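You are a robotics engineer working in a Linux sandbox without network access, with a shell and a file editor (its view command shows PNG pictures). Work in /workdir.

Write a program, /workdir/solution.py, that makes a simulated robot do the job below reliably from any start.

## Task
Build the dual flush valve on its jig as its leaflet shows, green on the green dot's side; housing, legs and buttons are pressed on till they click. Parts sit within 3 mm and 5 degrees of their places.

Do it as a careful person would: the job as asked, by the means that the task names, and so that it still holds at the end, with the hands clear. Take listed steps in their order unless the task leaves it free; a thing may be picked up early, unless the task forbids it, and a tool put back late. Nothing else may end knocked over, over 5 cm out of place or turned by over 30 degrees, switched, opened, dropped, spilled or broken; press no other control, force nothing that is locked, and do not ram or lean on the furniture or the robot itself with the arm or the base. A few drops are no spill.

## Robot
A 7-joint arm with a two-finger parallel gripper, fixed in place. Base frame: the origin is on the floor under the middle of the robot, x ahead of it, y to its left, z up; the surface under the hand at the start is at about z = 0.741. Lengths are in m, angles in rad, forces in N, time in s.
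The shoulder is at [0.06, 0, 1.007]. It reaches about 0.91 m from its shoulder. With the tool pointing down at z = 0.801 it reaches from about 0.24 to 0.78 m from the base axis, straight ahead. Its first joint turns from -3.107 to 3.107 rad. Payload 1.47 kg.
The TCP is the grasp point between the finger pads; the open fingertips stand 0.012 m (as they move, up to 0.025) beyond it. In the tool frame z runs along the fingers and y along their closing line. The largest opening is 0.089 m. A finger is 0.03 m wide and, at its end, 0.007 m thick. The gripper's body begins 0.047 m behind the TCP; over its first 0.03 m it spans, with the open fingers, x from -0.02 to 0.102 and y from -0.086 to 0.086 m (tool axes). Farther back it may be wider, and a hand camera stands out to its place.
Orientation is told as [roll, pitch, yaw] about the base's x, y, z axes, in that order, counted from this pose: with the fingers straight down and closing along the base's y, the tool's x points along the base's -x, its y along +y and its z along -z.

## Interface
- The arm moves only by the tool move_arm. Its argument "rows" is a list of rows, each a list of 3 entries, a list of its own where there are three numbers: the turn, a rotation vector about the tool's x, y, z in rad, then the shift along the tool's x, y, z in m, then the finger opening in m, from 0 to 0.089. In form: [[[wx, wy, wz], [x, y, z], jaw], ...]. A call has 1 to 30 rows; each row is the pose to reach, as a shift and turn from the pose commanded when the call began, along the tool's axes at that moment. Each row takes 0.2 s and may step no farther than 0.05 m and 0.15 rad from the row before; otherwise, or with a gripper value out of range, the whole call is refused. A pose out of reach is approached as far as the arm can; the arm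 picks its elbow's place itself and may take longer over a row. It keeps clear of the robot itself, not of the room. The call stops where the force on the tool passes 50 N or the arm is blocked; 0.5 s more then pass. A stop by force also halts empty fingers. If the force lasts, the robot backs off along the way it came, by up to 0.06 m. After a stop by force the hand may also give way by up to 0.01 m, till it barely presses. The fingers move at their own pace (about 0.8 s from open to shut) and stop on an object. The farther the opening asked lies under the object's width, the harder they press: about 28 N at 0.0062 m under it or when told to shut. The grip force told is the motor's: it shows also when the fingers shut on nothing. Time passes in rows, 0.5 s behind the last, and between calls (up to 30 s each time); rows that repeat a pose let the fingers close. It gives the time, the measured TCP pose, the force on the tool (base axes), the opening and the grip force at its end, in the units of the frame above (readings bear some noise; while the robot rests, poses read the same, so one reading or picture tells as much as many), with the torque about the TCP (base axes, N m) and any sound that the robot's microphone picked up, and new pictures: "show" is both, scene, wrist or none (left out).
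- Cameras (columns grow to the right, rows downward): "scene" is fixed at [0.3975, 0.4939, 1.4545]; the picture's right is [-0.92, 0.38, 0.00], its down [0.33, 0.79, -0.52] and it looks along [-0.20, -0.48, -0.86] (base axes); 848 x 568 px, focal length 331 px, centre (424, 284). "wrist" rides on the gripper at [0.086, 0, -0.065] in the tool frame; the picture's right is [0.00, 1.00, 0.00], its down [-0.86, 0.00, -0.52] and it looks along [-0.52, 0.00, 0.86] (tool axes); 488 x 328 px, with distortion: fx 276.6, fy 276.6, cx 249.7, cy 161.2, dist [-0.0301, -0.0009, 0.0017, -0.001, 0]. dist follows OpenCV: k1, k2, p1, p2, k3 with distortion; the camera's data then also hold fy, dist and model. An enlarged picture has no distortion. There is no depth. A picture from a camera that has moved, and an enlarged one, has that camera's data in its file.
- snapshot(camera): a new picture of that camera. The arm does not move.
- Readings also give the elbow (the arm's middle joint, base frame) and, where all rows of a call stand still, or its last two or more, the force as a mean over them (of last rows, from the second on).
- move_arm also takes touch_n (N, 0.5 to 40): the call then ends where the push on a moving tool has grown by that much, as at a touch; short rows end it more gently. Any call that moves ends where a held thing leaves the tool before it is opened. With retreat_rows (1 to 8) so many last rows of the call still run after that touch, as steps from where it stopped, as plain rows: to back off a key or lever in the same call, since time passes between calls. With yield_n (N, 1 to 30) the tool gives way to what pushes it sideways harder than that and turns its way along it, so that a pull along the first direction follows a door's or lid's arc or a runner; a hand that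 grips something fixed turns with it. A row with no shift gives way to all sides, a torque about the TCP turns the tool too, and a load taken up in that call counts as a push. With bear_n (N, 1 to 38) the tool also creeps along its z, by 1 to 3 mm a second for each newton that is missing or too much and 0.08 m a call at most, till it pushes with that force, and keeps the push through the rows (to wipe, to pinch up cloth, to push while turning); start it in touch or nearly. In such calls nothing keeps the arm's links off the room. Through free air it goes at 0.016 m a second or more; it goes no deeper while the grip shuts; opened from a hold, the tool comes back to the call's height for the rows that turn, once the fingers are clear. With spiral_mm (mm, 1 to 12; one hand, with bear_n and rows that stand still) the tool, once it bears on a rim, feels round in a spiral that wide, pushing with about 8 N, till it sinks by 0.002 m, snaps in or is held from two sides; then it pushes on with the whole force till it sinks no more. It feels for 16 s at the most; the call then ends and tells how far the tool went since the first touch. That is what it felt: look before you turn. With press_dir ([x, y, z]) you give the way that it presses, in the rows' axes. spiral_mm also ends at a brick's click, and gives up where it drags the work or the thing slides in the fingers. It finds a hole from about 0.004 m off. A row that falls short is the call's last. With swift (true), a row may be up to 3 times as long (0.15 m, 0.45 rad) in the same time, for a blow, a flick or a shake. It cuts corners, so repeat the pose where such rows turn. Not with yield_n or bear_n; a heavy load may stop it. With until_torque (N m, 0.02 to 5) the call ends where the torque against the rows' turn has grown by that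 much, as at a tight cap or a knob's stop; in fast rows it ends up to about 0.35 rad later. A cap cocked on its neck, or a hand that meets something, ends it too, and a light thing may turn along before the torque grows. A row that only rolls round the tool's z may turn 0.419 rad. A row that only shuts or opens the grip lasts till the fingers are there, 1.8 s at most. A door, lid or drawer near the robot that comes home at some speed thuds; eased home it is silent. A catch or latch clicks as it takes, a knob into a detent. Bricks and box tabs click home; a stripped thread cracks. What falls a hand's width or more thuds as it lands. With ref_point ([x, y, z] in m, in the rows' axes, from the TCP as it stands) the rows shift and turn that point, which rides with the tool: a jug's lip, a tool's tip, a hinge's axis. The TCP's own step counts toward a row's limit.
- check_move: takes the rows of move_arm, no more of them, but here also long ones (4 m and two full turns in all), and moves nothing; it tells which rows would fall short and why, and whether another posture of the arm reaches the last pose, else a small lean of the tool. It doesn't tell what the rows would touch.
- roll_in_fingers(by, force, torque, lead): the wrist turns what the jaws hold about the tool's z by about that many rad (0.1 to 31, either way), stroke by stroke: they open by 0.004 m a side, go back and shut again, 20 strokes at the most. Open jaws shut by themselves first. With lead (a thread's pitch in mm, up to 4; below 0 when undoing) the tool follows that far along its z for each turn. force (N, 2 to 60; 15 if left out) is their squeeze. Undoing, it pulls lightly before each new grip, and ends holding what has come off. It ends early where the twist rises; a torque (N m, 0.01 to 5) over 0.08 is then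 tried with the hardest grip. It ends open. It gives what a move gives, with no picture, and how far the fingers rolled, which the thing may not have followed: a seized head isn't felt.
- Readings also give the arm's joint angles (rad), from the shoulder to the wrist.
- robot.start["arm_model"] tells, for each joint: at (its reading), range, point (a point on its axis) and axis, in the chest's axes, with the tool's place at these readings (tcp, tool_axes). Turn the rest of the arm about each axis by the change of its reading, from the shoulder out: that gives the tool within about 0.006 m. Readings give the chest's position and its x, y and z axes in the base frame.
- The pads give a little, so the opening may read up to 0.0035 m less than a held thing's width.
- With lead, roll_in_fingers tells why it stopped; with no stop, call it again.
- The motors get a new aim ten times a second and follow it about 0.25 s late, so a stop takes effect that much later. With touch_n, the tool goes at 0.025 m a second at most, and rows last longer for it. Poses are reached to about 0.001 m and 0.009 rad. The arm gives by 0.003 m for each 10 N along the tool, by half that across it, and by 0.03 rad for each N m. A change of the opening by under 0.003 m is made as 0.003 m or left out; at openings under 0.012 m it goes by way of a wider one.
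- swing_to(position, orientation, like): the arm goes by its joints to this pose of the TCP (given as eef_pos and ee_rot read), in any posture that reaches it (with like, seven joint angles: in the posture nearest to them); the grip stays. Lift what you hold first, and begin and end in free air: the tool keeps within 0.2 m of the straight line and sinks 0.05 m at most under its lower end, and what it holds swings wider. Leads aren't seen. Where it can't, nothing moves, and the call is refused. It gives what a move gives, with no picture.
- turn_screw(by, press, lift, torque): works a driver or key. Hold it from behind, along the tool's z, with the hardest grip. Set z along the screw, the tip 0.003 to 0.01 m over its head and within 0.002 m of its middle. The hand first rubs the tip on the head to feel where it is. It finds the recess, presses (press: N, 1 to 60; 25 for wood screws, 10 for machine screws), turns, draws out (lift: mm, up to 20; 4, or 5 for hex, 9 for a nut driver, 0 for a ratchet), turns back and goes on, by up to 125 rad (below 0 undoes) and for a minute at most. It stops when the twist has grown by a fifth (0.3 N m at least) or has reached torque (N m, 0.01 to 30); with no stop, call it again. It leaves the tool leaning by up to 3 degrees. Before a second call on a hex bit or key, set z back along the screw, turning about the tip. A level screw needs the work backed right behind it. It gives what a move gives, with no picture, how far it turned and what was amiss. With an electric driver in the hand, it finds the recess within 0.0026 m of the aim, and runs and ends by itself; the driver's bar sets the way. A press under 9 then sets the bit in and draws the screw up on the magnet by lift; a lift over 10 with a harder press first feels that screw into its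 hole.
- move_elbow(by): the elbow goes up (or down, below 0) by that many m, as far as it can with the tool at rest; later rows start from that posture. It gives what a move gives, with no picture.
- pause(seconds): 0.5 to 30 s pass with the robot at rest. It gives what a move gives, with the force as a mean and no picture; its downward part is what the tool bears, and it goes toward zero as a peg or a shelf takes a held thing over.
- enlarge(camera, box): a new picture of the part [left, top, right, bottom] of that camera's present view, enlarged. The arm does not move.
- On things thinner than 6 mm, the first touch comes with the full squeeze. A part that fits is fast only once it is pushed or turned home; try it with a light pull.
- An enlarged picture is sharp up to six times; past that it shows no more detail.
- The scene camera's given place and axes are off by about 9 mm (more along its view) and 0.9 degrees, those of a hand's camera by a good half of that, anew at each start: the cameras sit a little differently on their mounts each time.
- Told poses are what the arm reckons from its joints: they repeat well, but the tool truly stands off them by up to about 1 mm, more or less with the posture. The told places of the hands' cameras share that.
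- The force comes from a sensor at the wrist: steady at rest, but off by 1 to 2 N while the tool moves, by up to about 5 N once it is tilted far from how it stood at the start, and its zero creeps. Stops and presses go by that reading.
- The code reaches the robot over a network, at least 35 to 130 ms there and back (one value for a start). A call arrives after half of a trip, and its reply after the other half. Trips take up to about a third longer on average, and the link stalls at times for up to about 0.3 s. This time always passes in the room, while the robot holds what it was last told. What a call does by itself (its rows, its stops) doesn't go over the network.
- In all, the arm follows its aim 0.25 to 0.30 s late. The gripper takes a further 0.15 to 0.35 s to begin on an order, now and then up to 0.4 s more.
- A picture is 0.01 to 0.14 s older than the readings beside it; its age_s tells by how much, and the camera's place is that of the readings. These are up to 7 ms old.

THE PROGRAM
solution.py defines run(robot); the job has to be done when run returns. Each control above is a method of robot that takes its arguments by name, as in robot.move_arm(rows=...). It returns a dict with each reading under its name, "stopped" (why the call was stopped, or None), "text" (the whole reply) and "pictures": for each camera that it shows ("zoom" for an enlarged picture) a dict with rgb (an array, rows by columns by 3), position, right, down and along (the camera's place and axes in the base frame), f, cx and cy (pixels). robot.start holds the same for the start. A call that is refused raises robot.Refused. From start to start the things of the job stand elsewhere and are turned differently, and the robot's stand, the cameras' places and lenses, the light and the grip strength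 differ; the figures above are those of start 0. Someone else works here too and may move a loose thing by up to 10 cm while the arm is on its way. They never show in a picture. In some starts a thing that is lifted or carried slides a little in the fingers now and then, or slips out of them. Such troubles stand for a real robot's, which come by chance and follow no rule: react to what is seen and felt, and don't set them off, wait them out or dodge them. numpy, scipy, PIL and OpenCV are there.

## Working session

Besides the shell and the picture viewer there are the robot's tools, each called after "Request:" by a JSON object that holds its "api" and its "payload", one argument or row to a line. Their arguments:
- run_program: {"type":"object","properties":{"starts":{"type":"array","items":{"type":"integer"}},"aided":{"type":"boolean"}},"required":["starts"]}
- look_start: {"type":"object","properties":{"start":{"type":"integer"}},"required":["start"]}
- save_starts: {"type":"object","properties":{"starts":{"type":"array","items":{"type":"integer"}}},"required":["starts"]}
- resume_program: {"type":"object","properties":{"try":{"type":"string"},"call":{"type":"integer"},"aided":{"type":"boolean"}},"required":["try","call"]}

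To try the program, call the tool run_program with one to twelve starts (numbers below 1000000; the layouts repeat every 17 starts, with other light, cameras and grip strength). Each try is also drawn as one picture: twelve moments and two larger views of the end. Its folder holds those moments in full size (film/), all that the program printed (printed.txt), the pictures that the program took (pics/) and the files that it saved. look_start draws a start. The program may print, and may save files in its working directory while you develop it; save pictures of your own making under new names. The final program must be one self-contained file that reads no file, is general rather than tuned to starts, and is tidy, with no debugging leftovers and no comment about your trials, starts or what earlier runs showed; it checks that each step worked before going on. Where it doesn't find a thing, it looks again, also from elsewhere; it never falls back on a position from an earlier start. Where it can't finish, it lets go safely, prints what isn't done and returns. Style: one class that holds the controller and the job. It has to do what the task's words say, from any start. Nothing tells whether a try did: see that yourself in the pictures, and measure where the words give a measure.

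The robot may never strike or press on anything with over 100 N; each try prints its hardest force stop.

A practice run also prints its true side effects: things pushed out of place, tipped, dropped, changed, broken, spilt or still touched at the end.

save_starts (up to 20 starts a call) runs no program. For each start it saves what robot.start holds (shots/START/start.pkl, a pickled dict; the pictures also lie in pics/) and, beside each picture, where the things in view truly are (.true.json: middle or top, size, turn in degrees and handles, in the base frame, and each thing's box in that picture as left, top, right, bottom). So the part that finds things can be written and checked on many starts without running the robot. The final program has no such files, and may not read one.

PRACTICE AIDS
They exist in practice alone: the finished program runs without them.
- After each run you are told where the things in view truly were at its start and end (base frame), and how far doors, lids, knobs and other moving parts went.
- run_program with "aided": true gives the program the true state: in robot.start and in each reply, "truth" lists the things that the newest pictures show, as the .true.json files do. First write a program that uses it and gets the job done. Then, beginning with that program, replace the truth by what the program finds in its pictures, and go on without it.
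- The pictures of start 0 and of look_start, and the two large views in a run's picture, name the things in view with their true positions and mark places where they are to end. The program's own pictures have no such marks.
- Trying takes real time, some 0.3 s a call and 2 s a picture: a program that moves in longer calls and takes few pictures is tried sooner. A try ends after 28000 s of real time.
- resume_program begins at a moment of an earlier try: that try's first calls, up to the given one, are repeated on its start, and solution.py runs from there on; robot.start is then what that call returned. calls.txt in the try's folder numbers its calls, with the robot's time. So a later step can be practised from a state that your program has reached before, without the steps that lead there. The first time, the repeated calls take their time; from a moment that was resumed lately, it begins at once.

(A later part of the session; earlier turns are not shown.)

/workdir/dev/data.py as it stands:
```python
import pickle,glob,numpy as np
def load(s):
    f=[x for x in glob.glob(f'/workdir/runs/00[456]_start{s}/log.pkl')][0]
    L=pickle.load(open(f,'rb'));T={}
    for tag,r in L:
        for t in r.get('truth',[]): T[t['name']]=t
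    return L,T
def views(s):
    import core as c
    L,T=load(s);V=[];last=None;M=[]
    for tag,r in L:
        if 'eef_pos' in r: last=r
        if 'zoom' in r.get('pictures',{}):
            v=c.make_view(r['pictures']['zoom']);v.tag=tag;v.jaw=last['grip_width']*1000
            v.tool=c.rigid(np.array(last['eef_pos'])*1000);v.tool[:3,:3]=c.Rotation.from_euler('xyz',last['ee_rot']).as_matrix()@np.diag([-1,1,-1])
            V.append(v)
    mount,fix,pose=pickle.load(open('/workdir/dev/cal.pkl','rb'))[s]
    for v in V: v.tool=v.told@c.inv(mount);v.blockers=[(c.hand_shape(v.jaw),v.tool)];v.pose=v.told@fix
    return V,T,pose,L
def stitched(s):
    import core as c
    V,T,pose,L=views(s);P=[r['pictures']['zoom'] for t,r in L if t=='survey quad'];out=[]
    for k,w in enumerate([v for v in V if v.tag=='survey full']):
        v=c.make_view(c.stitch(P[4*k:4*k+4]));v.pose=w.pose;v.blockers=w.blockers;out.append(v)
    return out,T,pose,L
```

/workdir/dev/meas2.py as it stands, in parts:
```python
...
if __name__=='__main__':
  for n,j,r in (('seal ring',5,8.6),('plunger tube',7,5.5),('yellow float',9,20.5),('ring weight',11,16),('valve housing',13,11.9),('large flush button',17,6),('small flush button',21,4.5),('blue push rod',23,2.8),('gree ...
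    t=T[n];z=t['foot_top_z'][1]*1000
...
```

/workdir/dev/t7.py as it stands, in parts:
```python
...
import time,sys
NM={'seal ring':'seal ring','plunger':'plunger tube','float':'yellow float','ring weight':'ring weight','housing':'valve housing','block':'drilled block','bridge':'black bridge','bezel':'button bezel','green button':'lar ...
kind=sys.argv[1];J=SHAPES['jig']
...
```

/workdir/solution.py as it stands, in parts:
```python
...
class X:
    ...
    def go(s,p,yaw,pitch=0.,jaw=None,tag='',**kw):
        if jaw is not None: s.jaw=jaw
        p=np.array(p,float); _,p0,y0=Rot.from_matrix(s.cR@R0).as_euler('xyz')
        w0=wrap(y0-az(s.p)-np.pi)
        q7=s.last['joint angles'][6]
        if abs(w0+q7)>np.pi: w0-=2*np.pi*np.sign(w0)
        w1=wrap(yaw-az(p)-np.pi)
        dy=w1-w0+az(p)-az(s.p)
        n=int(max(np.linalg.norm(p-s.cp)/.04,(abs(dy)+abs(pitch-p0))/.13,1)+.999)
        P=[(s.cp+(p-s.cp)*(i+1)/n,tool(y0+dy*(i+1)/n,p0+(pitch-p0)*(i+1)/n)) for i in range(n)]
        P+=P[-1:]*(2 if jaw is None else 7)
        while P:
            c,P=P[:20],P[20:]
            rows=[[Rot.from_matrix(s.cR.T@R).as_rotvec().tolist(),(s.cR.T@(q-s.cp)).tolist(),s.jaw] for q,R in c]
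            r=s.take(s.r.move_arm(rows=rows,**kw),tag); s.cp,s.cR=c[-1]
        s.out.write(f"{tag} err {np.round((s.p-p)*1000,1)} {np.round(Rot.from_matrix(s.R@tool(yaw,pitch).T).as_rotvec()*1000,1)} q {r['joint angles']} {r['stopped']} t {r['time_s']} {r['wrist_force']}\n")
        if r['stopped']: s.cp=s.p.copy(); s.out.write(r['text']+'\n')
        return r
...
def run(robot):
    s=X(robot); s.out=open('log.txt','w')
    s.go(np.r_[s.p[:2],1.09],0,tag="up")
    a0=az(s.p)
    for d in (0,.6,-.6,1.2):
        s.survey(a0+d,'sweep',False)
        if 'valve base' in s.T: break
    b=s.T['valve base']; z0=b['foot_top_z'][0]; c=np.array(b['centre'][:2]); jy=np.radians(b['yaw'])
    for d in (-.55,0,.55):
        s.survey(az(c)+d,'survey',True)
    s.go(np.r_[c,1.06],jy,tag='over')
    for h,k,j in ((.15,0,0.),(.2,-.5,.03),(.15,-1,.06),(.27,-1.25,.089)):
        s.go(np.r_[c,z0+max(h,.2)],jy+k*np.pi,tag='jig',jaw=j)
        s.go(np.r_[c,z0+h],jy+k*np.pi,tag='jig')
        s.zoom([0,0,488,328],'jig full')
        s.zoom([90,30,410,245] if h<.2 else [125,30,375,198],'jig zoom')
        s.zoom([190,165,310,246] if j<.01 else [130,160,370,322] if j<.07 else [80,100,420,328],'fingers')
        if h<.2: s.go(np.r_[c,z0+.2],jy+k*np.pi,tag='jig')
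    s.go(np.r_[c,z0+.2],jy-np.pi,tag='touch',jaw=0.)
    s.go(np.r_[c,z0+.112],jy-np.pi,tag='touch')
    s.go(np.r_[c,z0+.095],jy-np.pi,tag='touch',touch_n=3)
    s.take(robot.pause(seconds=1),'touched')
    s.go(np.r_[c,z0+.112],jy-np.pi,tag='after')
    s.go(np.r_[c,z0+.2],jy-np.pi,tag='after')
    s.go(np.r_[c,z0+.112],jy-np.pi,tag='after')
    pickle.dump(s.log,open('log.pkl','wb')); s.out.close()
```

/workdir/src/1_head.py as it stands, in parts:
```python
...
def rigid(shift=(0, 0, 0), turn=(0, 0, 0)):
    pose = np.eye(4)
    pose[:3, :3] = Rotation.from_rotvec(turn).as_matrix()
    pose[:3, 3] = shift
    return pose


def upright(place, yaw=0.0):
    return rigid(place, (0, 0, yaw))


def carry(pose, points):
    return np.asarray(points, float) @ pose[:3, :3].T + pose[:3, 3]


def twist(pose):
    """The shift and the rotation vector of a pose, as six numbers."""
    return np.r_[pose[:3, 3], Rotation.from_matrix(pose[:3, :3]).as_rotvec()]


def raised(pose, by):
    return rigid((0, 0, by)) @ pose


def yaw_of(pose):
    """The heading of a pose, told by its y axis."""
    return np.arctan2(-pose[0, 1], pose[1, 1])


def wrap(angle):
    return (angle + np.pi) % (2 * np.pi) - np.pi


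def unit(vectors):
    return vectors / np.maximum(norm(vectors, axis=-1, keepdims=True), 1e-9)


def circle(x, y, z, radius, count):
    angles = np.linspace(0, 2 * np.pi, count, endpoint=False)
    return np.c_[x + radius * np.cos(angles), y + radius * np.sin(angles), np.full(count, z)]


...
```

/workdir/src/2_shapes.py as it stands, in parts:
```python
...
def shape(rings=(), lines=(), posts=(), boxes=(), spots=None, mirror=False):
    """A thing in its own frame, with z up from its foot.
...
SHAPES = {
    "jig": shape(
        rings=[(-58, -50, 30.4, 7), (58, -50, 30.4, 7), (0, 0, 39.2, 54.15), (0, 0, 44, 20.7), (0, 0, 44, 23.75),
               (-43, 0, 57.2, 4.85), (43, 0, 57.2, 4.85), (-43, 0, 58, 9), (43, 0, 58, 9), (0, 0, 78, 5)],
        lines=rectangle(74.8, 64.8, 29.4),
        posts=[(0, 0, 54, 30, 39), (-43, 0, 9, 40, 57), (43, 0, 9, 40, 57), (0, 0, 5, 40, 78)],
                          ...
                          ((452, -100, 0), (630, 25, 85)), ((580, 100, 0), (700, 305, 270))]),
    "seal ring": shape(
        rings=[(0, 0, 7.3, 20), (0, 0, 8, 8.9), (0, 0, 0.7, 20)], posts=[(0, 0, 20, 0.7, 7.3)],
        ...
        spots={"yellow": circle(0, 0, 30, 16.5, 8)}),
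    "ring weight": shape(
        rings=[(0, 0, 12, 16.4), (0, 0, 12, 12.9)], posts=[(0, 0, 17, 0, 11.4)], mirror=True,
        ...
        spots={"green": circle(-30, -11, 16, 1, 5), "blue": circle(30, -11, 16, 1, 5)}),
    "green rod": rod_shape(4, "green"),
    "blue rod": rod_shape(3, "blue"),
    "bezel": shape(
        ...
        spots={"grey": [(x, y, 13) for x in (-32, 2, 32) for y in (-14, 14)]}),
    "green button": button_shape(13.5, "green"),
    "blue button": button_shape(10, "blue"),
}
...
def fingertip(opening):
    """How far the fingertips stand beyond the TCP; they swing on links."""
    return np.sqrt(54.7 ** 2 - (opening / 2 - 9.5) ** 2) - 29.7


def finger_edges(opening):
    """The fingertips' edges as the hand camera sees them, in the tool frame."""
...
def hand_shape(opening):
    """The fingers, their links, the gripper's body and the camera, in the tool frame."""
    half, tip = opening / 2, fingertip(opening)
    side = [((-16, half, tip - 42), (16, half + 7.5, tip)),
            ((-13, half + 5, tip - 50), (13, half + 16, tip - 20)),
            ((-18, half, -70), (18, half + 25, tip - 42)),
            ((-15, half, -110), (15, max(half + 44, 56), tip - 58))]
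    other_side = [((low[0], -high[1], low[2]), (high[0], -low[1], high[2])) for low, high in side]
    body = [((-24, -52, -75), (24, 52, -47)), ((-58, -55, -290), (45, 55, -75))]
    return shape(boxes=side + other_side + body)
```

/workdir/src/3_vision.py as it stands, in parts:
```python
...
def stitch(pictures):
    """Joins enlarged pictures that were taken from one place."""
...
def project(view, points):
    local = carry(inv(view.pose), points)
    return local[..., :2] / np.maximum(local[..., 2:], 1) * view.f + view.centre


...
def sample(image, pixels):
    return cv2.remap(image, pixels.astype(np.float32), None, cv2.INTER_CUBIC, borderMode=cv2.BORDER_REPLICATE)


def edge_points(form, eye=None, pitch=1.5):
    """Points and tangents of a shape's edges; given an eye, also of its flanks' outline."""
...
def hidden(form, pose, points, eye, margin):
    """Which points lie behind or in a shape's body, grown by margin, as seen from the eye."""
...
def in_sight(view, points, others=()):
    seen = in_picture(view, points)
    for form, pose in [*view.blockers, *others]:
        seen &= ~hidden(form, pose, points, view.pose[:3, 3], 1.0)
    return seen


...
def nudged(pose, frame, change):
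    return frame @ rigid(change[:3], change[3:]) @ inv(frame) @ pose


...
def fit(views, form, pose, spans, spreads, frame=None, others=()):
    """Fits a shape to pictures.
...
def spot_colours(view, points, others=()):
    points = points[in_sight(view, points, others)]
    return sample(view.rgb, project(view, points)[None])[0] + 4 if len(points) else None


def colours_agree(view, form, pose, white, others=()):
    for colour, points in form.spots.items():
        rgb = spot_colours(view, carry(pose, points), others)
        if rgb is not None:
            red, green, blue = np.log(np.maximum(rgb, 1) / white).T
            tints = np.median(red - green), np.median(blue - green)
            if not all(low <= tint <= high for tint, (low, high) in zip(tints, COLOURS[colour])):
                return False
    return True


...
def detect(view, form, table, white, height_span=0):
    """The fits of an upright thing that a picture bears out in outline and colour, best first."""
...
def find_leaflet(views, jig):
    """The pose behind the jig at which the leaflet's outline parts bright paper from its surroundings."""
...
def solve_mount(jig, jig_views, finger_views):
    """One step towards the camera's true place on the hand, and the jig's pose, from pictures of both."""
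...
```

```bash
cd /workdir && python3 - <<'E'
import re
s=open('src/2_shapes.py').read()
s=s.replace('''    body = [((-24, -52, -75), (24, 52, -47)), ((-58, -55, -290), (45, 55, -75))]
    return shape(boxes=side + other_side + body)
''','''    body = [((-24, -52, -75), (24, 52, -47)), ((-58, -55, -290), (45, 55, -75))]
    return shape(boxes=side + other_side + body)


CAMERA_SHAPE = shape(boxes=[((60, -24, -105), (118, 24, -47)), ((40, -12, -150), (95, 12, -80))])


def surface(form):
    """Points all over a shape's body."""
    points = []
    for x, y, radius, low, high in form.posts:
        points += [circle(x, y, z, radius, int(radius) + 8) for z in np.linspace(low, high + 1, int(high - low) // 8 + 2)]
    for low, high in np.array(form.boxes, float):
        counts = ((high - low) / (5 if norm(high - low) < 190 else 16)).astype(int) + 2
        grid = np.stack(np.meshgrid(*map(np.linspace, low, high, counts)), -1).reshape(-1, 3)
        points.append(grid[((grid == low) | (grid == high)).any(1)])
    return np.vstack(points + [np.linspace(start, end, 12) for start, end in form.lines])


def distance(form, points):
    """The least distance of any of the points from a shape's body."""
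    gaps = [norm(points - np.clip(points, low, high), axis=1) for low, high in form.boxes]
    gaps += [np.hypot(np.maximum(norm(points[:, :2] - (x, y), axis=1) - radius, 0),
                      points[:, 2] - np.clip(points[:, 2], low, high)) for x, y, radius, low, high in form.posts]
    return np.min(gaps, initial=50)


def part(form, width, hold, seat, entry, guides, x=0, clicks=False, slot=None):
    """How a part is handled.

    It is gripped across its width with the fingertips at the height hold. On the jig its foot goes to
    (x, 0, seat), and it first meets its guides with its foot at the height entry. slot is its place in
    the drilled block.
    """
    return Record(form=SHAPES[form], width=width, hold=hold, seat=rigid((x, 0, seat)), stroke=entry - seat,
                  guides=guides, clicks=clicks, slot=slot and rigid(slot), round=not SHAPES[form].lines)


PARTS = {
    "seal ring": part("seal ring", 40, 1.5, 40, 80, ["jig"]),
    "plunger": part("plunger", 22, 55, 48, 80, ["jig"]),
    "float": part("float", 42, 15, 52, 133, ["plunger"]),
    "ring weight": part("ring weight", 34, 2, 82, 133, ["plunger"]),
    "housing": part("housing", 56, 38, 40, 133, ["plunger"], clicks=True),
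    "first leg": part("leg", 14, 78, 43, 58, ["jig"], x=-43, clicks=True, slot=(-69, 0, 8)),
    "second leg": part("leg", 14, 78, 43, 58, ["jig"], x=43, clicks=True, slot=(-23, 0, 8)),
    "bridge": part("bridge", 36, 2, 149, 163, ["first leg", "second leg"]),
    "green rod": part("green rod", 8, 61, 105, 165, ["bridge"], x=-18, slot=(23, 0, 5)),
    "blue rod": part("blue rod", 6, 61, 105, 165, ["bridge"], x=18, slot=(69, 0, 5)),
    "bezel": part("bezel", 38, 2, 165, 178, ["bridge"]),
    "green button": part("green button", 27, 12, 168, 178, ["bezel"], x=-18, clicks=True),
    "blue button": part("blue button", 20, 12, 168, 178, ["bezel"], x=18, clicks=True),
}
SHAPES.update({name: spec.form for name, spec in PARTS.items()})
SURFACES = {name: surface(form) for name, form in SHAPES.items()}

''')
s=s.replace("The fingers, their links, the gripper's body and the camera, in the tool frame.","The fingers, their links and the gripper's body, in the tool frame.")
open('src/2_shapes.py','w').write(s)
s=open('src/1_head.py').read()
s=s.replace('''def wrap(angle):''','''def tool_pose(place, yaw, pitch=0.0):
    """Fingers down; a positive pitch swings them towards the camera's side."""
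    return upright(place, yaw) @ rigid(turn=(0, pitch + np.pi, 0))


def lean_and_yaw(tool):
    """A tool's orientation as a lean about a level axis that follows a turn about the vertical."""
    axis = np.cross((0, 0, -1), tool[:3, 2])
    lean = unit(axis) * np.arctan2(norm(axis), -tool[2, 2])
    return lean, yaw_of(rigid(turn=-lean) @ tool)


def wrap(angle):''')
open('src/1_head.py','w').write(s)
E
cat > src/4_job.py <<'E'

# ---------------------------------------------------------------- the job

ARM_SPAN = 636
WRIST_RANGE = 2.5
LOOK_DOWN = 0.544
SURVEY_SPOTS = [(-210, -60), (230, -90), (200, 110), (0, -130), (-330, 20), (380, 20), (0, 40), (-150, -190)]


class Setback(Exception):
    """A step did not work out."""


class ValveBuilder:
    def __init__(self, robot):
        self.robot = robot
        start = robot.start
        self.read(start)
        self.jaw = self.opening
        self.shoulder = 1000 * (np.array(start["chest position"]) + start["arm_model"]["point"][0])
        self.lens = start["pictures"]["wrist"]
        self.camera = inv(self.tool) @ make_view(self.lens).told
        self.mount_error = np.eye(4)
        self.white = None
        self.places = {}
        self.mounted = []
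        self.held = None
        self.clicks = 0

    # ------------------------------------------------------------ moving

    def read(self, reply):
        self.tool = tool_pose(1000 * np.array(reply["eef_pos"]), 0)
        self.tool[:3, :3] = Rotation.from_euler("xyz", reply["ee_rot"]).as_matrix() @ self.tool[:3, :3]
        self.opening = 1000 * reply["grip_width"]
        self.force = np.array(reply["wrist_force"])
        self.last_joint = reply["joint angles"][6]

    def follow(self, poses, **options):
        """Runs through poses, one a row, counted from where the tool is. Tells whether it got through."""
        origin = self.tool
        for first in range(0, len(poses), 22):
            batch = poses[first:first + 22]
            steps = [twist(inv(origin) @ pose) for pose in batch]
            reply = self.robot.move_arm(
                rows=[[step[3:].tolist(), (step[:3] / 1000).tolist(), self.jaw / 1000] for step in steps], **options)
            self.read(reply)
            self.clicks += "click" in reply["text"]
            if reply["stopped"]:
                return False
            origin = batch[-1]
        return True

    def azimuth(self, pose):
        return np.arctan2(*(pose[:2, 3] - self.shoulder[:2])[::-1])

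    def wrist_turn(self, tool):
        """About how far the last joint is turned from its middle."""
        turn = wrap(lean_and_yaw(tool)[1] - self.azimuth(tool) - np.pi)
        return wrap(turn + self.last_joint) - self.last_joint if tool is self.tool else turn

    def line(self, start, goal, step=35):
        """Poses along a straight line, turning the way that the last joint allows."""
        (lean, yaw), (end_lean, _) = lean_and_yaw(start), lean_and_yaw(goal)
        turn = self.wrist_turn(goal) - self.wrist_turn(start) + self.azimuth(goal) - self.azimuth(start)
        shift = goal[:3, 3] - start[:3, 3]
        count = int(max(norm(shift) / step, (abs(turn) + norm(end_lean - lean)) / 0.13)) + 1
        return [rigid(start[:3, 3] + share * shift, lean + share * (end_lean - lean))
                @ tool_pose((0, 0, 0), yaw + share * turn) for share in np.arange(1, count + 1) / count]

    def move(self, goal, step=35, **options):
        return self.follow(self.line(self.tool, goal, step) + [goal], **options)

    def settle(self, goal, point=(0, 0, 0)):
        """Corrects the tool's place till a point that rides with it lies where the goal puts it."""
        for _ in range(3):
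            error = carry(goal, point) - carry(self.tool, point)
            LOG("   settle", error, twist(inv(goal) @ self.tool)[3:] * 1e3)  #D
            if norm(error) < 0.25:
                break
            self.move(rigid(error) @ self.tool)

    def set_jaw(self, opening):
        self.jaw = float(np.clip(opening, 0, 89))
        self.follow([self.tool] * 3)

    # ------------------------------------------------------------ planning

    def wrist(self, tool):
        flange = carry(tool, (0, 0, -247))
        outward = flange - self.shoulder
        return flange - 76 * unit(outward - tool[:3, 2] * (outward @ tool[:3, 2]))

    def overreach(self, tool):
        return norm(self.wrist(tool) - self.shoulder) - ARM_SPAN

    def drawn_in(self, tool, by=0):
        """A pose moved towards the robot by that much, and further till the arm reaches it."""
        inward = unit((self.shoulder - tool[:3, 3]) * (1, 1, 0))
        while self.overreach(rigid(by * inward) @ tool) > 0 and by < 400:
            by += 5
        return rigid(by * inward) @ tool

    def things(self, *but):
        return [(SHAPES[name], pose) for name, pose in self.places.items() if name not in but]

    def obstacles(self, *but):
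        return np.vstack([np.zeros((0, 3))] + [carry(pose, SURFACES[name])
                                               for name, pose in self.places.items() if name not in but])

    def clearance(self, tool, opening, points, held=None):
        """The least gap between the points and the hand, what it holds and the forearm."""
        local = carry(inv(tool), points)
        local = local[(np.abs(local[:, :2]) < 150).all(1) & (local[:, 2] < 160)]
        gaps = [distance(hand_shape(opening), local), distance(CAMERA_SHAPE, local)]
        if held:
            gaps.append(distance(SHAPES[held.name], carry(inv(held.pose), local)))
        wrist = self.wrist(tool)
        span = self.shoulder - wrist
        forearm = 0.55 * span + (0, 0, np.sqrt(max(650 ** 2 - span @ span, 0)) / 4)
        along = np.clip((points - wrist) @ forearm / (forearm @ forearm), 0, 1)
        return min(*gaps, norm(points - wrist - along[:, None] * forearm, axis=1).min(initial=200) - 60)

    def route(self, goal):
        """The lowest way to the goal that keeps clear of everything known."""
        points, opening = self.obstacles(), max(self.jaw, self.opening)
        ends = [(pose[:3, 3], self.clearance(pose, opening, points, self.held)) for pose in (self.tool, goal)]
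        best = Record(poses=None, spare=-np.inf)
        for rise, back, back_at_goal in sorted(product(range(0, 281, 20), (0, 110), (0, 110)), key=sum):
            height = max(self.tool[2, 3], goal[2, 3]) + rise
            corners = [self.tool, self.drawn_in(raised(self.tool, height - self.tool[2, 3]), back),
                       self.drawn_in(raised(goal, height - goal[2, 3]), back_at_goal), goal]
            legs = [(a, b) for a, b in zip(corners, corners[1:])]
            spare = np.inf
            for pose in (pose for leg in legs for pose in self.line(*leg, step=15)):
                wanted = min(18, *(0.8 * gap + 0.1 * norm(pose[:2, 3] - place[:2]) for place, gap in ends))
                spare = min(spare, self.clearance(pose, opening, points, self.held) / max(wanted, 1))
                if spare <= best.spare or spare < 0.3:
                    break
            if spare > best.spare:
                best = Record(corners=corners, spare=spare)
            if spare >= 1:
                break
        LOG("   route", rise, back, back_at_goal, round(best.spare, 2), [round(g) for _, g in ends])  #D
        if best.spare < 0.3:
            raise Setback("there is no clear way for the hand")
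        return best.corners

    def travel(self, goal):
        corners = self.route(goal)
        poses = [pose for a, b in zip(corners, corners[1:]) for pose in self.line(a, b, 25 if self.held else 35) + [b]]
        if not self.follow(poses):
            self.check_hold()
            raise Setback("the arm was stopped on its way")
        if norm(self.tool[:3, 3] - goal[:3, 3]) > 2:
            self.move(goal)

    def plan_grip(self, name):
        """The tool pose in which a part is best gripped, and the height of the way down to it."""
        spec, pose = PARTS[name], self.places[name]
        points, others = self.obstacles(name), self.things(name)
        rise = SURFACES[name][:, 2].max() - spec.hold + 14
        outline = carry(pose, edge_points(spec.form, pitch=8)[0])
        yaws = yaw_of(self.places["jig"]) + np.arange(24) * np.pi / 12 if spec.round else yaw_of(pose) + np.array([0, np.pi])
        best = Record(cost=np.inf)
        for pitch, yaw in product((0, 0.12, 0.24, 0.36, 0.48, 0.6, 0.72), yaws):
            corner = -min(8, 25 * pitch) * spec.round
            height = spec.hold + (14 + corner) * np.sin(pitch)
            tool = tool_pose(carry(pose, (0, 0, height)), yaw, pitch) @ rigid((-corner, 0, -fingertip(spec.width)))
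            turn = abs(self.wrist_turn(tool))
            cost = 25 * pitch + abs(turn - np.pi / 2)
            if cost > best.cost or turn > WRIST_RANGE or max(self.overreach(raised(tool, up)) for up in (0, rise)) > 0:
                continue
            gap = min(self.clearance(raised(tool, up), spec.width + 14, points) for up in np.linspace(0, rise, 4))
            eye = (tool @ self.camera)[:3, 3]
            cost += max(14 - gap, 0) + 15 * np.any([hidden(*thing, outline, eye, 0) for thing in others], axis=0).mean()
            if gap > 2 and cost < best.cost:
                best = Record(cost=cost, tool=tool, rise=rise, info=(pitch, self.wrist_turn(tool), gap))
        if best.cost == np.inf:
            raise Setback(f"the hand cannot get at the {name}")
        LOG("  grip plan", np.array([best.cost, *best.info]))  #D
        return best

    def plan_seat(self, name):
        """The held part's pose on the jig, turned so that the hand has the most room."""
        spec, jig, points = PARTS[name], self.places["jig"], self.obstacles()
        if not spec.round:
            return spec.seat
        options = []
        for yaw in np.arange(8) * np.pi / 4:
            seat = spec.seat @ upright((0, 0, 0), yaw - yaw_of(inv(self.held.pose)))
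            tool = jig @ seat @ inv(self.held.pose)
            if abs(self.wrist_turn(tool)) < WRIST_RANGE and self.overreach(raised(tool, spec.stroke + 30)) < 8:
                gap = min(self.clearance(raised(tool, up), spec.width + 8, points) for up in (6, spec.stroke + 30))
                cost = (3 * max(5 - gap, 0) + 4 * abs(np.sin(yaw)) + 0.1 * np.cos(yaw) * spec.seat[0, 3]
                        + 0.3 * abs(self.wrist_turn(tool) - self.wrist_turn(self.tool)))
                options.append(Record(cost=cost, seat=seat, info=(yaw, gap)))
        if not options:
            raise Setback(f"the arm cannot bring the {name} over its seat")
        best = min(options, key=lambda option: option.cost)
        LOG("  seat plan", np.array([best.cost, *best.info]))  #D
        return best.seat

    # ------------------------------------------------------------ looking

    def enlarged(self, box):
        return self.robot.enlarge(camera="wrist", box=[int(round(edge)) for edge in box])["pictures"]["zoom"]

    def view_of(self, picture):
        view = make_view(picture)
        view.pose, view.tool, view.opening = view.told @ self.mount_error, self.tool, self.opening
        view.blockers = [(hand_shape(self.opening), self.tool)]
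        return view

    def look(self, points=None, margin=12):
        """A picture enlarged round the points, or else the whole picture."""
        size = np.array(self.lens["rgb"].shape[1::-1])
        low, high = np.zeros(2), size
        if points is not None:
            pixels = project(Record(pose=self.tool @ self.camera @ self.mount_error, f=self.lens["f"],
                                    centre=(self.lens["cx"], self.lens["cy"])), points)
            low, high = np.clip(pixels.min(0) - margin, 0, size), np.clip(pixels.max(0) + margin, 0, size)
            extent = np.minimum(max(*(high - low), size[0] / 6), size)
            low = np.clip((low + high - extent) / 2, 0, size - extent)
            high = low + extent
        return self.view_of(self.enlarged([*low, *high]))

    def look_at(self, name, pose, margin=12):
        return self.look(carry(pose, SURFACES[name]), margin)

    def overview(self):
        """The whole picture at twice its resolution."""
        size = np.tile(self.lens["rgb"].shape[1::-1], 2)
        return self.view_of(stitch([self.enlarged(size * (x, y, x + 0.512, y + 0.512))
                                    for x, y in product((0, 0.488), repeat=2)]))

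    def find_jig(self):
        ahead = self.azimuth(self.tool)
        self.jaw = 89
        self.move(raised(self.tool, max(1090 - self.tool[2, 3], 0)))
        for radius, turn in product((520, 400), (0, -0.45, 0.45, -0.9, 0.9, -1.35, 1.35)):
            azimuth = np.clip(ahead + turn, -2, 2)
            place = (*(self.shoulder[:2] + radius * np.array([np.cos(azimuth), np.sin(azimuth)])), 1130)
            self.move(tool_pose(place, azimuth + np.pi, LOOK_DOWN))
            view = self.look()
            for found in detect(view, SHAPES["jig"], 740, None, 15):
                LOG("jig", radius, turn, found.support, found.share)  #D
                self.white = np.median(spot_colours(view, carry(found.pose, SHAPES["jig"].spots["white"])), axis=0)
                return found.pose, view
        raise Setback("the jig is nowhere to be seen")

    def calibrate(self):
        """Finds the jig, and learns from it and from the fingers how the camera really sits on the hand."""
        jig, first_view = self.find_jig()
        jig_views, finger_views = [first_view], []
        for height, turn, opening in ((270, -1.25, 89), (170, -1, 60), (200, -0.5, 30), (170, 0, 89)):
            self.jaw = opening
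            self.move(self.drawn_in(tool_pose(carry(jig, (0, 0, height)), yaw_of(jig) + turn * np.pi)))
            self.set_jaw(opening)
            jig_views.append(self.look(carry(jig, circle(0, 0, 40, 75, 12))))
            if opening < 89:
                finger_views.append(self.look(carry(self.tool, edge_points(finger_edges(opening))[0]), 45))
                finger_views[-1].blockers = []
        view, form = finger_views[-1], finger_edges(finger_views[-1].opening)
        guesses = [fit([view], form, nudged(view.tool, view.pose, (0, 0, depth, 0, 0, 0)), (18, 18, 0, 0, 0, 0),
                       (20, 20, 20, 0, 0, 0), view.pose).pose for depth in range(-16, 17, 4)]
        fingers = max((fit([view], form, guess, (4, 4, 4, 0, 0, 0), (20, 20, 20, 0, 0, 0)) for guess in guesses),
                      key=lambda found: found.support)
        step = inv(view.told) @ view.tool @ inv(fingers.pose) @ view.told
        for _ in range(4):
            self.mount_error = self.mount_error @ step
            for view in jig_views + finger_views:
                view.pose = view.told @ self.mount_error
            if _ == 0:
                jig = fit([first_view], SHAPES["jig"], jig, (18, 18, 18, 0, 0, 0), (30, 30, 30, 0, 0, 0.1)).pose
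            step, jig, supports = solve_mount(jig, jig_views, finger_views)
        LOG("mount", twist(self.mount_error) * [1, 1, 1, 1e3, 1e3, 1e3], np.array(supports), twist(jig), TRUE("jig", jig))  #D
        if min(supports) < 0.5:
            raise Setback("the hand camera could not be calibrated")
        self.places.update(jig=jig, bench=jig)

    def on_bench(self, name, pose, view):
        """Whether a thing can stand there: on the free bench top, in sight and clear of all others."""
        x, y, _ = carry(inv(self.places["bench"]), pose[:3, 3])
        body = carry(pose, SURFACES[name] * (0.8, 0.8, 1))
        return (-470 < x < 500 and -270 < y < 300 and in_sight(view, body, self.things(name)).mean() > 0.5
                and all(distance(form, carry(inv(at), body)) > 0 for form, at in self.things(name)))

    def spot(self, name, views):
        """Enters a loose thing's place, if the pictures show it."""
        table = self.places["bench"][2, 3]
        found = [(f, view) for view in views for f in detect(view, SHAPES[name], table, self.white)
                 if self.on_bench(name, f.pose, view)]
        pegs = [peg for peg, spec in PARTS.items() if name == "block" and spec.slot is not None and peg not in self.mounted]
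        for f, view in found:
            for peg in pegs:
                seen = fit([view], SHAPES[peg], f.pose @ PARTS[peg].slot, (2, 2, 0, 0, 0, 0), (2, 2, 0, 0, 0, 0),
                           others=[(SHAPES[name], f.pose)])
                f.support += seen.support * colours_agree(view, SHAPES[peg], seen.pose, self.white)
        if found:
            best = max((f for f, _ in found), key=lambda f: f.support)
            self.places[name] = best.pose
            self.places.update({peg: best.pose @ PARTS[peg].slot for peg in pegs})
            LOG(" spot", name, round(best.support, 2), len(found), carry(inv(self.places["jig"]), best.pose[:3, 3]).round(), TRUE(name, best.pose))  #D

    def survey(self):
        """Finds all loose things anew, from further places as long as any is missing."""
        loose = [name for name in ("block", "housing", "bridge", "bezel", "float", "seal ring", "plunger",
                                   "green button", "blue button", "ring weight") if name not in self.mounted]
        bench, views = self.places["bench"], []
        for count, spot in enumerate(SURVEY_SPOTS, 1):
            over = upright(carry(bench, (*spot, 390)))
            self.travel(self.drawn_in(tool_pose(over[:3, 3], self.azimuth(over) + np.pi, LOOK_DOWN), 40))
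            self.set_jaw(89)
            views.append(self.overview())
            if count < 3:
                continue
            self.places = {name: self.places[name] for name in ("jig", "bench", *self.mounted)}
            self.places["leaflet"] = find_leaflet(views, bench).pose
            for name in loose:
                self.spot(name, views)
            if all(name in self.places for name in loose):
                return

    def measure(self, name, views, span=6):
        """Fits a standing thing to close pictures; None if they do not bear it out."""
        form, others = SHAPES[name], self.things(name)
        turn = span / 60 if form.lines else 0
        found = fit(views, form, self.places[name], (span, span, 0, 0, 0, turn), (9, 9, 0.3, 0, 0, 3 * turn), others=others)
        LOG("  measure", name, FIT(found, self.places[name], views, name, others), TRUE(name, found.pose))  #D
        if found.support > 0.45 and colours_agree(views[0], form, found.pose, self.white, others):
            self.places[name] = found.pose
            return found
        return None

    # ------------------------------------------------------------ handling

    def check_hold(self):
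        if self.held and self.opening < PARTS[self.held.name].width - 4.5:
            name, self.held = self.held.name, None
            raise Setback(f"the {name} is not in the fingers")

    def fit_in_hand(self, view, pose, spans):
        pads = view.tool @ rigid((0, 0, 12))
        found = fit([view], SHAPES[self.held.name], view.tool @ pose, spans, (5, 0.5, 5, 0.005, 0.1, 0.005), pads,
                    self.things())
        LOG("  in hand", FIT(found, view.tool @ pose, [view], self.held.name, self.things(), pads), TRUE(self.held.name, found.pose))  #D
        return Record(pose=inv(view.tool) @ found.pose, support=found.support)

    def pick(self, name):
        spec = PARTS[name]
        if name not in self.places:
            self.survey()
        if name not in self.places:
            raise Setback(f"the {name} is nowhere to be seen")
        grip = self.plan_grip(name)
        relative = inv(self.places[name]) @ grip.tool
        self.jaw = spec.width + 14
        self.travel(raised(grip.tool, grip.rise))
        views = [self.look_at(name, self.places[name], 25)]
        if not self.measure(name, views):
            del self.places[name]
            raise Setback(f"the {name} is no longer where it was")
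        tool = self.places[name] @ relative
        self.move(raised(tool, grip.rise))
        if not (self.move(raised(tool, 4), 4, touch_n=5) and self.move(tool, 1, touch_n=4)):
            LOG("  touched on the way down", self.tool[2, 3] - tool[2, 3])  #D
        self.set_jaw(spec.width - 8)
        LOG("  gripped", self.opening, self.force, twist(inv(tool) @ self.tool) * [1, 1, 1, 1e3, 1e3, 1e3])  #D
        view = self.look_at(name, self.places[name])
        self.measure(name, [view], 2)
        self.held = Record(name=name, pose=inv(self.tool) @ self.places.pop(name))
        self.check_hold()
        self.held.seen = self.fit_in_hand(view, self.held.pose, np.zeros(6))
        self.move(raised(self.tool, 26), 4)
        self.check_hold()

    def aim_at_guides(self, name):
        """The jig's pose as the things that guide the held part stand now."""
        spec, jig = PARTS[name], self.places["jig"]
        view = self.look(np.vstack([carry(self.places[guide], SURFACES[guide]) for guide in spec.guides]))
        view.blockers.append((spec.form, self.tool @ self.held.pose))
        shifts = []
        for guide in spec.guides:
            self.measure(guide, [view], 2)
            nominal = PARTS[guide].seat if guide in PARTS else np.eye(4)
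            shifts.append((self.places[guide] @ inv(nominal) @ spec.seat - jig @ spec.seat)[:3, 3] * (1, 1, 0))
        LOG("  guides", np.mean(shifts, axis=0) @ jig[:3, :3])  #D
        return rigid(np.mean(shifts, axis=0)) @ jig

    def height_over(self, seat):
        return (self.tool @ self.held.pose)[2, 3] - seat[2, 3]

    def insert(self, name):
        spec, held = PARTS[name], self.held
        seat = self.plan_seat(name)
        self.travel(raised(self.places["jig"] @ seat @ inv(held.pose), spec.stroke + 30))
        self.check_hold()
        seen = self.fit_in_hand(self.look_at(name, self.tool @ held.pose), held.seen.pose, (4, 0, 4, 0, 0.08, 0))
        slide = seen.pose @ inv(held.seen.pose)
        if norm(carry(slide, held.pose[:3, 3]) - held.pose[:3, 3]) > 0.7:
            held.pose = slide @ held.pose
        seat = self.aim_at_guides(name) @ seat
        tool = seat @ inv(held.pose)
        self.move(raised(tool, spec.stroke + 4), 6)
        self.settle(raised(tool, spec.stroke + 4), held.pose[:3, 3])
        for height, step in ((spec.stroke - 5, 1), (5, 2), (-4, 1)):
            through = self.move(raised(tool, height), step, touch_n=5)
            LOG("  lowered", through, round(self.height_over(seat), 2), self.force @ self.places["jig"][:3, :3], (self.tool @ held.pose - seat)[:3, 3] @ self.places["jig"][:3, :3])  #D
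            if not through:
                break
        if spec.clicks:
            self.clicks = 0
            for _ in range(14):
                self.move(raised(self.tool, -1.5), 1)
                LOG("  pressed", round(self.height_over(seat), 2), self.force @ self.places["jig"][:3, :3], self.clicks)  #D
                if self.force[2] > 38:
                    break
            self.move(raised(self.tool, 0.3 * self.force[2]), 2)
        self.set_jaw(spec.width + 8)
        self.held = None
        self.move(raised(self.tool, SURFACES[name][:, 2].max() - spec.hold + 10), 5)
        self.places[name] = self.places["jig"] @ spec.seat
        self.mounted.append(name)
        view = self.look_at(name, self.places[name])
        found = fit([view], spec.form, self.places[name], (2, 2, 4, 0, 0, 0), (2, 2, 9, 0, 0, 0.02), others=self.things(name))
        LOG("  seated", FIT(found, self.places[name], [view], name, self.things(name)), TRUE(name, self.places[name]))  #D

    def build(self):
        self.calibrate()
        for name in PARTS:
            for attempt in range(3):
                try:
                    LOG("==", name, attempt)  #D
                    self.pick(name)
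                    self.insert(name)
                    break
                except Setback as setback:
                    print(setback)
                    LOG("SETBACK", setback)  #D
                    if self.held:
                        return
            else:
                return


def run(robot):
    ValveBuilder(robot).build()
E
python3 - <<'E'
s=open('/workdir/src/3_vision.py').read()
s=s.replace('''def colours_agree(view, form, pose, white, others=()):
''','''def colours_agree(view, form, pose, white, others=()):
    """Whether a shape's spots have their colours; with no white given, its own white spots set the balance."""
    if white is None:
        white = np.median(sample(view.rgb, project(view, carry(pose, form.spots["white"]))[None])[0] + 4, axis=0)
''')
open('/workdir/src/3_vision.py','w').write(s)
E
cat > dev/harness.py <<'E'


# ---- development harness
import pickle as _pk, time as _time, traceback as _tb
np.set_printoptions(precision=2, suppress=True, linewidth=200)
_D = Record(out=None, calls=[], fits=[], truth={}, t=0, n=0, views={})
_NM = {'seal ring':'seal ring','plunger':'plunger tube','float':'yellow float','ring weight':'ring weight','housing':'valve housing','block':'drilled block','bridge':'black bridge','bezel':'button bezel','green button':'large flush button','blue button':'small flush button','jig':'valve base','green rod':'green push rod','blue rod':'blue push rod','first leg':'bridge leg','second leg':'bridge leg','leaflet':'leaflet'}
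def LOG(*a):
    text = ' '.join('%.2f' % x if isinstance(x, float) else ' '.join(str(x).split()).replace('[ ', '[') if isinstance(x, np.ndarray) else str(x) for x in a)
    if _D.out: _D.out.write(f'{_D.n} {text}\n'); _D.out.flush()
    elif getattr(_D, 'echo', 0): print(_D.n, text)
def TRUE(name, pose):
    ts = _D.truth.get(_NM.get(name))
    if not ts: return ''
    es = [(carry(pose, (0, 0, t['size'][2] * 500)) - 1000 * np.array(t['centre']), t) for t in ts]
    e, t = min(es, key=lambda x: norm(x[0]))
    return 'T(%.1f %.1f %.1f tilt %s)' % (*e, t.get('tilt'))
def FIT(found, guess, views, name, others, frame=None):
    frame = guess if frame is None else frame
    _D.fits.append(dict(n=_D.n, name=name, pose=found.pose, guess=guess, frame=frame, support=found.support, others=[([k for k in SHAPES if SHAPES[k] is f][0], p) for f, p in others],
        views=[dict(call=v.call, pose=v.pose, tool=v.tool, opening=v.opening, blockers=[(vars(f), p) for f, p in v.blockers]) for v in views]))
    d = twist(inv(frame) @ found.pose @ inv(guess) @ frame)
    return 's%.2f v%.2f d(%.2f %.2f %.2f|%.0f %.0f %.0f)' % (found.support, found.share, *d[:3], *d[3:] * 1e3)
_make_view = make_view
def make_view(picture):
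    v = _make_view(picture); v.call = _D.n; return v
class _Spy:
    def __init__(s, robot): s._r = robot; s.start = robot.start; s.Refused = robot.Refused; s._note('start', {}, robot.start)
    def _note(s, name, kw, r):
        _D.n = len(_D.calls); r = dict(r)
        r['pictures'] = {k: {**p, 'rgb': cv2.imencode('.png', p['rgb'])[1]} for k, p in r.get('pictures', {}).items()}
        _D.calls.append((name, kw, r))
        if r.get('truth'):
            _D.truth = {}
            for t in r['truth']: _D.truth.setdefault(t['name'], []).append(t)
        if r.get('stopped') and 'touch' not in str(r['stopped']): LOG('    STOP', str(r['stopped'])[:150])
        for k in r:
            if 'sound' in k or 'heard' in k: LOG('    SOUND', k, r[k])
    def __getattr__(s, name):
        def call(**kw):
            r = getattr(s._r, name)(**kw); s._note(name, kw, r); return r
        return call
_run = run
def run(robot):
    _D.out = open('log.txt', 'w'); t0 = _time.time()
    try: _run(_Spy(robot))
    except Exception: LOG(_tb.format_exc()); print(_tb.format_exc()[-600:])
    LOG('END real %.0f cpu %.0f' % (_time.time() - t0, _time.process_time()))
    _pk.dump(dict(calls=_D.calls, fits=_D.fits), open('log.pkl', 'wb'))
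E
cat > dev/build.py <<'E'
import glob,sys
src=''.join(open(f).read() for f in sorted(glob.glob('/workdir/src/[0-9]_*.py')))
if 'final' in sys.argv: src=''.join(l for l in src.splitlines(True) if not l.rstrip().endswith('#D'))
else: src+=open('/workdir/dev/harness.py').read()+''.join(open(f).read() for f in sys.argv[1:])
compile(src,'solution.py','exec');open('/workdir/solution.py','w').write(src);print(len(src.splitlines()),'lines')
E
sed -i "s#^exec(compile(.*#exec(compile(''.join(open(f).read() for f in sorted(glob.glob('/workdir/src/[0-9]_*.py'))+['/workdir/dev/harness.py']),'/workdir/solution.py','exec'))#" dev/core.py
python3 dev/build.py
cat > dev/t9.py <<'E'
# offline planner test on true layouts
import core
from core import *
from data import *
import sys,time
def world(s):
    L,T=load(s);b=ValveBuilder(Record(start=L[0][1]))
    for n,tn in core._NM.items():
        t=T[tn];b.places[n]=upright(np.r_[t['centre'][:2],t['foot_top_z'][0]]*1000,np.radians(t['yaw']))
    b.places['bench']=b.places['jig']
    for n,sp in PARTS.items():
        if sp.slot is not None: b.places[n]=b.places['block']@sp.slot
    return b
if __name__=='__main__':
  for s in range(17):
    b=world(s);o=[];t0=time.time();jig=b.places['jig']
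    b.tool=tool_pose(carry(jig,(0,0,250)),yaw_of(jig));b.last_joint=0
    for n,sp in PARTS.items():
        try:
            g=b.plan_grip(n);b.jaw=b.opening=sp.width+14
            c=b.route(raised(g.tool,g.rise))
            b.held=Record(name=n,pose=inv(g.tool)@b.places.pop(n));b.tool=raised(g.tool,26);b.jaw=b.opening=sp.width
            seat=b.plan_seat(n);t=jig@seat@inv(b.held.pose);c=b.route(raised(t,sp.stroke+30))
            gap=b.clearance(raised(t,6),sp.width+8,b.obstacles())
            if g.info[0] or g.info[2]<12 or gap<4: o.append(f'{n}: p{g.info[0]} w{g.info[1]:.1f} gap{g.info[2]:.0f} seatgap{gap:.0f}')
            b.tool=raised(t,SURFACES[n][:,2].max()-sp.hold+10)
        except Setback as e: o.append(f'{n}: !!{e} {carry(inv(jig),b.places.get(n,b.tool)[:3,3]).round()}')
        b.held=None;b.places[n]=jig@sp.seat
    print(s,'%.0fs'%(time.time()-t0),'; '.join(o))
E
cd dev && python3 t9.py
```

```text
1019 lines
0 6s bridge: !!the hand cannot get at the bridge [275. 190.   0.]; green button: !!the hand cannot get at the green button [105. 155.   0.]; blue button: p0 w-0.9 gap7 seatgap8
1 4s bridge: p0 w-0.2 gap11 seatgap27; green button: p0.48 w-0.4 gap45 seatgap7
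2 4s bridge: !!the hand cannot get at the bridge [225. 128.   0.]
3 4s 
4 5s blue button: !!the hand cannot get at the blue button [106. 209.   0.]
5 4s 
6 4s 
7 4s plunger: p0.12 w1.3 gap50 seatgap33; bridge: p0 w0.3 gap7 seatgap27; green rod: p0.12 w-1.2 gap23 seatgap7; blue rod: p0.24 w-0.9 gap42 seatgap6
8 4s blue button: p0.48 w-0.5 gap33 seatgap7
9 4s bridge: !!the hand cannot get at the bridge [114. -15.   0.]; bezel: p0.24 w-0.3 gap14 seatgap10
10 6s first leg: p0.6 w-0.7 gap7 seatgap19; second leg: p0 w1.7 gap7 seatgap18; bridge: p0 w1.4 gap7 seatgap27
11 4s bridge: p0.24 w-0.5 gap14 seatgap29; blue button: !!the hand cannot get at the blue button [268. 204.   0.]
12 5s bridge: p0.36 w-0.5 gap26 seatgap28; green button: !!the hand cannot get at the green button [200. 197.   0.]
13 4s plunger: p0.12 w-1.3 gap37 seatgap33; first leg: p0.12 w1.3 gap16 seatgap20; second leg: p0.12 w1.1 gap21 seatgap20; bridge: !!the hand cannot get at the bridge [193. 141.   0.]; green rod: p0.12 w-1.0 gap22 seatgap7; blue rod: p0.24 w0.9 gap42 seatgap6
14 4s bezel: p0.48 w1.6 gap10 seatgap9
15 4s seal ring: p0.12 w-1.6 gap13 seatgap19
16 6s first leg: !!the hand cannot get at the first leg [110. 182.   8.]; second leg: p0.6 w0.7 gap14 seatgap19; green rod: p0 w1.8 gap9 seatgap7
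```

Request:
{"api": "run_program", "payload": {
  "starts": [3,5],
  "aided": true
}}

```text
start 3: the program ran to its end; ended at 646 s after 395 calls; force stops 0; side effects: none; picture: runs/007_start3/film.png
truly, at the start (base frame, m): seal ring middle [0.246, 0.532, 0.75], turned -172.0 degrees; plunger tube middle [0.32, 0.587, 0.789], turned 121.0 degrees; yellow float middle [0.165, 0.481, 0.761], turned -19.0 degrees; ring weight middle [0.326, 0.351, 0.752], turned 152.0 degrees; black bridge middle [0.291, 0.264, 0.754], turned 147.0 degrees; green push rod middle [0.637, 0.367, 0.787], turned -44.0 degrees; blue push rod middle [0.67, 0.336, 0.787], turned -44.0 degrees; button bezel middle [0.49, 0.237, 0.752], turned -161.0 degrees; valve housing middle [0.138, 0.631, 0.778], turned -26.0 degrees; bridge leg middle [0.57, 0.431, 0.814], turned -44.0 degrees; bridge leg middle [0.603, 0.399, 0.814], turned -44.0 degrees; large flush button middle [0.38, 0.28, 0.758], turned -120.0 degrees; small flush button middle [0.493, 0.147, 0.758], turned 113.0 degrees; valve base middle [0.419, 0.423, 0.786], turned -49.0 degrees; leaflet middle [0.439, 0.68, 0.879], turned -47.0 degrees; brown spares box right front ear middle [0.03, 0.669, 0.747], turned to -0.0 degrees (shut 90.0, open 0.0)
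truly, at the end (base frame, m): plunger tube middle [0.42, 0.423, 0.837], turned 92.0 degrees; black bridge middle [0.419, 0.423, 0.895], turned -49.0 degrees; green push rod middle [0.311, 0.553, 0.75], turned -151.0 degrees; blue push rod middle [0.5, 0.295, 0.749], turned 59.0 degrees; button bezel middle [0.416, 0.42, 0.909], turned -47.0 degrees; valve housing middle [0.419, 0.423, 0.819], turned -71.0 degrees; bridge leg middle [0.391, 0.456, 0.849], turned -42.0 degrees; bridge leg middle [0.608, 0.341, 0.754], turned 41.0 degrees; large flush button middle [0.404, 0.431, 0.92], turned -129.0 degrees; small flush button middle [0.431, 0.405, 0.918], turned 135.0 degrees; valve base middle [0.419, 0.423, 0.786], turned -49.0 degrees; bench vice screw bar middle [0.692, 0.448, 0.912], turned to 0.0 degrees (shut 0.0, open 200.0); drilled block middle [0.62, 0.383, 0.757], turned -44.0 degrees; leaflet middle [0.439, 0.68, 0.879], turned -47.0 degrees; bench vice jaw middle [0.749, 0.498, 0.936], slid to 0.0 (shut 0.0, open 0.08)
truly, parts that move: brown spares box right front ear turns from 90 (shut) to 0 (open) degrees: -0 at the start, -0 to -0 on the way, -0 at the end; bench vice screw bar turns from 0 (shut) to 200 (open) degrees: 0 at the start, 0 to 0 on the way, 0 at the end; bench vice jaw slides from 0 (shut) to 80 (open) mm: 0 at the start, 0 to 0 on the way, 0 at the end; brown spares box right side turns from 90 (shut) to 0 (open) degrees: -0 at the start, -0 to -0 on the way, -0 at the end; brown spares box right back ear turns from 90 (shut) to 0 (open) degrees: 0 at the start, 0 to 0 on the way, 0 at the end

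start 5: the program ran to its end; ended at 484 s after 279 calls; force stops 0; side effects: none; picture: runs/007_start5/film.png
truly, at the start (base frame, m): seal ring middle [0.309, 0.291, 0.738], turned -146.0 degrees; plunger tube middle [0.259, 0.506, 0.776], turned -123.0 degrees; yellow float middle [0.261, 0.421, 0.749], turned -149.0 degrees; ring weight middle [0.362, 0.481, 0.74], turned -152.0 degrees; black bridge middle [0.374, 0.205, 0.742], turned 65.0 degrees; green push rod middle [0.67, 0.261, 0.775], turned -54.0 degrees; blue push rod middle [0.697, 0.224, 0.775], turned -54.0 degrees; button bezel middle [0.524, 0.137, 0.74], turned -70.0 degrees; valve housing middle [0.315, 0.571, 0.766], turned 88.0 degrees; bridge leg middle [0.616, 0.336, 0.802], turned -54.0 degrees; bridge leg middle [0.643, 0.299, 0.802], turned -54.0 degrees; large flush button middle [0.449, 0.071, 0.746], turned -33.0 degrees; small flush button middle [0.661, 0.151, 0.746], turned 33.0 degrees; valve base middle [0.44, 0.384, 0.774], turned -48.0 degrees; drilled block middle [0.657, 0.28, 0.745], turned -54.0 degrees; bench vice screw bar middle [0.713, 0.416, 0.9], turned to 0.0 degrees (shut 0.0, open 200.0)
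truly, at the end (base frame, m): plunger tube middle [0.441, 0.385, 0.824], turned -152.0 degrees; black bridge middle [0.374, 0.205, 0.742], turned 65.0 degrees; green push rod middle [0.67, 0.261, 0.775], turned -54.0 degrees; blue push rod middle [0.697, 0.224, 0.775], turned -54.0 degrees; button bezel middle [0.524, 0.137, 0.74], turned -70.0 degrees; valve housing middle [0.441, 0.385, 0.807], turned 63.0 degrees; bridge leg middle [0.412, 0.416, 0.837], turned -39.0 degrees; bridge leg middle [0.469, 0.353, 0.838], turned 146.0 degrees; large flush button middle [0.449, 0.071, 0.746], turned -33.0 degrees; small flush button middle [0.661, 0.151, 0.746], turned 33.0 degrees; valve base middle [0.44, 0.385, 0.774], turned -48.0 degrees; drilled block middle [0.657, 0.28, 0.745], turned -54.0 degrees; valve insert middle [0.715, -0.011, 0.757], turned -48.0 degrees; bench vice screw bar middle [0.713, 0.416, 0.9], turned to 0.0 degrees (shut 0.0, open 200.0); flow meter middle [0.756, 0.027, 0.775], turned -48.0 degrees; leaflet middle [0.51, 0.627, 0.866], turned -48.0 degrees
truly, parts that move: bench vice screw bar turns from 0 (shut) to 200 (open) degrees: 0 at the start, 0 to 0 on the way, 0 at the end; bench vice jaw slides from 0 (shut) to 80 (open) mm: 0 at the start, 0 to 0 on the way, 0 at the end; brown spares box right side turns from 90 (shut) to 0 (open) degrees: -0 at the start, -0 to -0 on the way, -0 at the end; brown spares box right back ear turns from 90 (shut) to 0 (open) degrees: 0 at the start, 0 to 0 on the way, 0 at the end
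the bridge is no longer where it was
the bridge is no longer where it was
the bridge is no longer where it was
```

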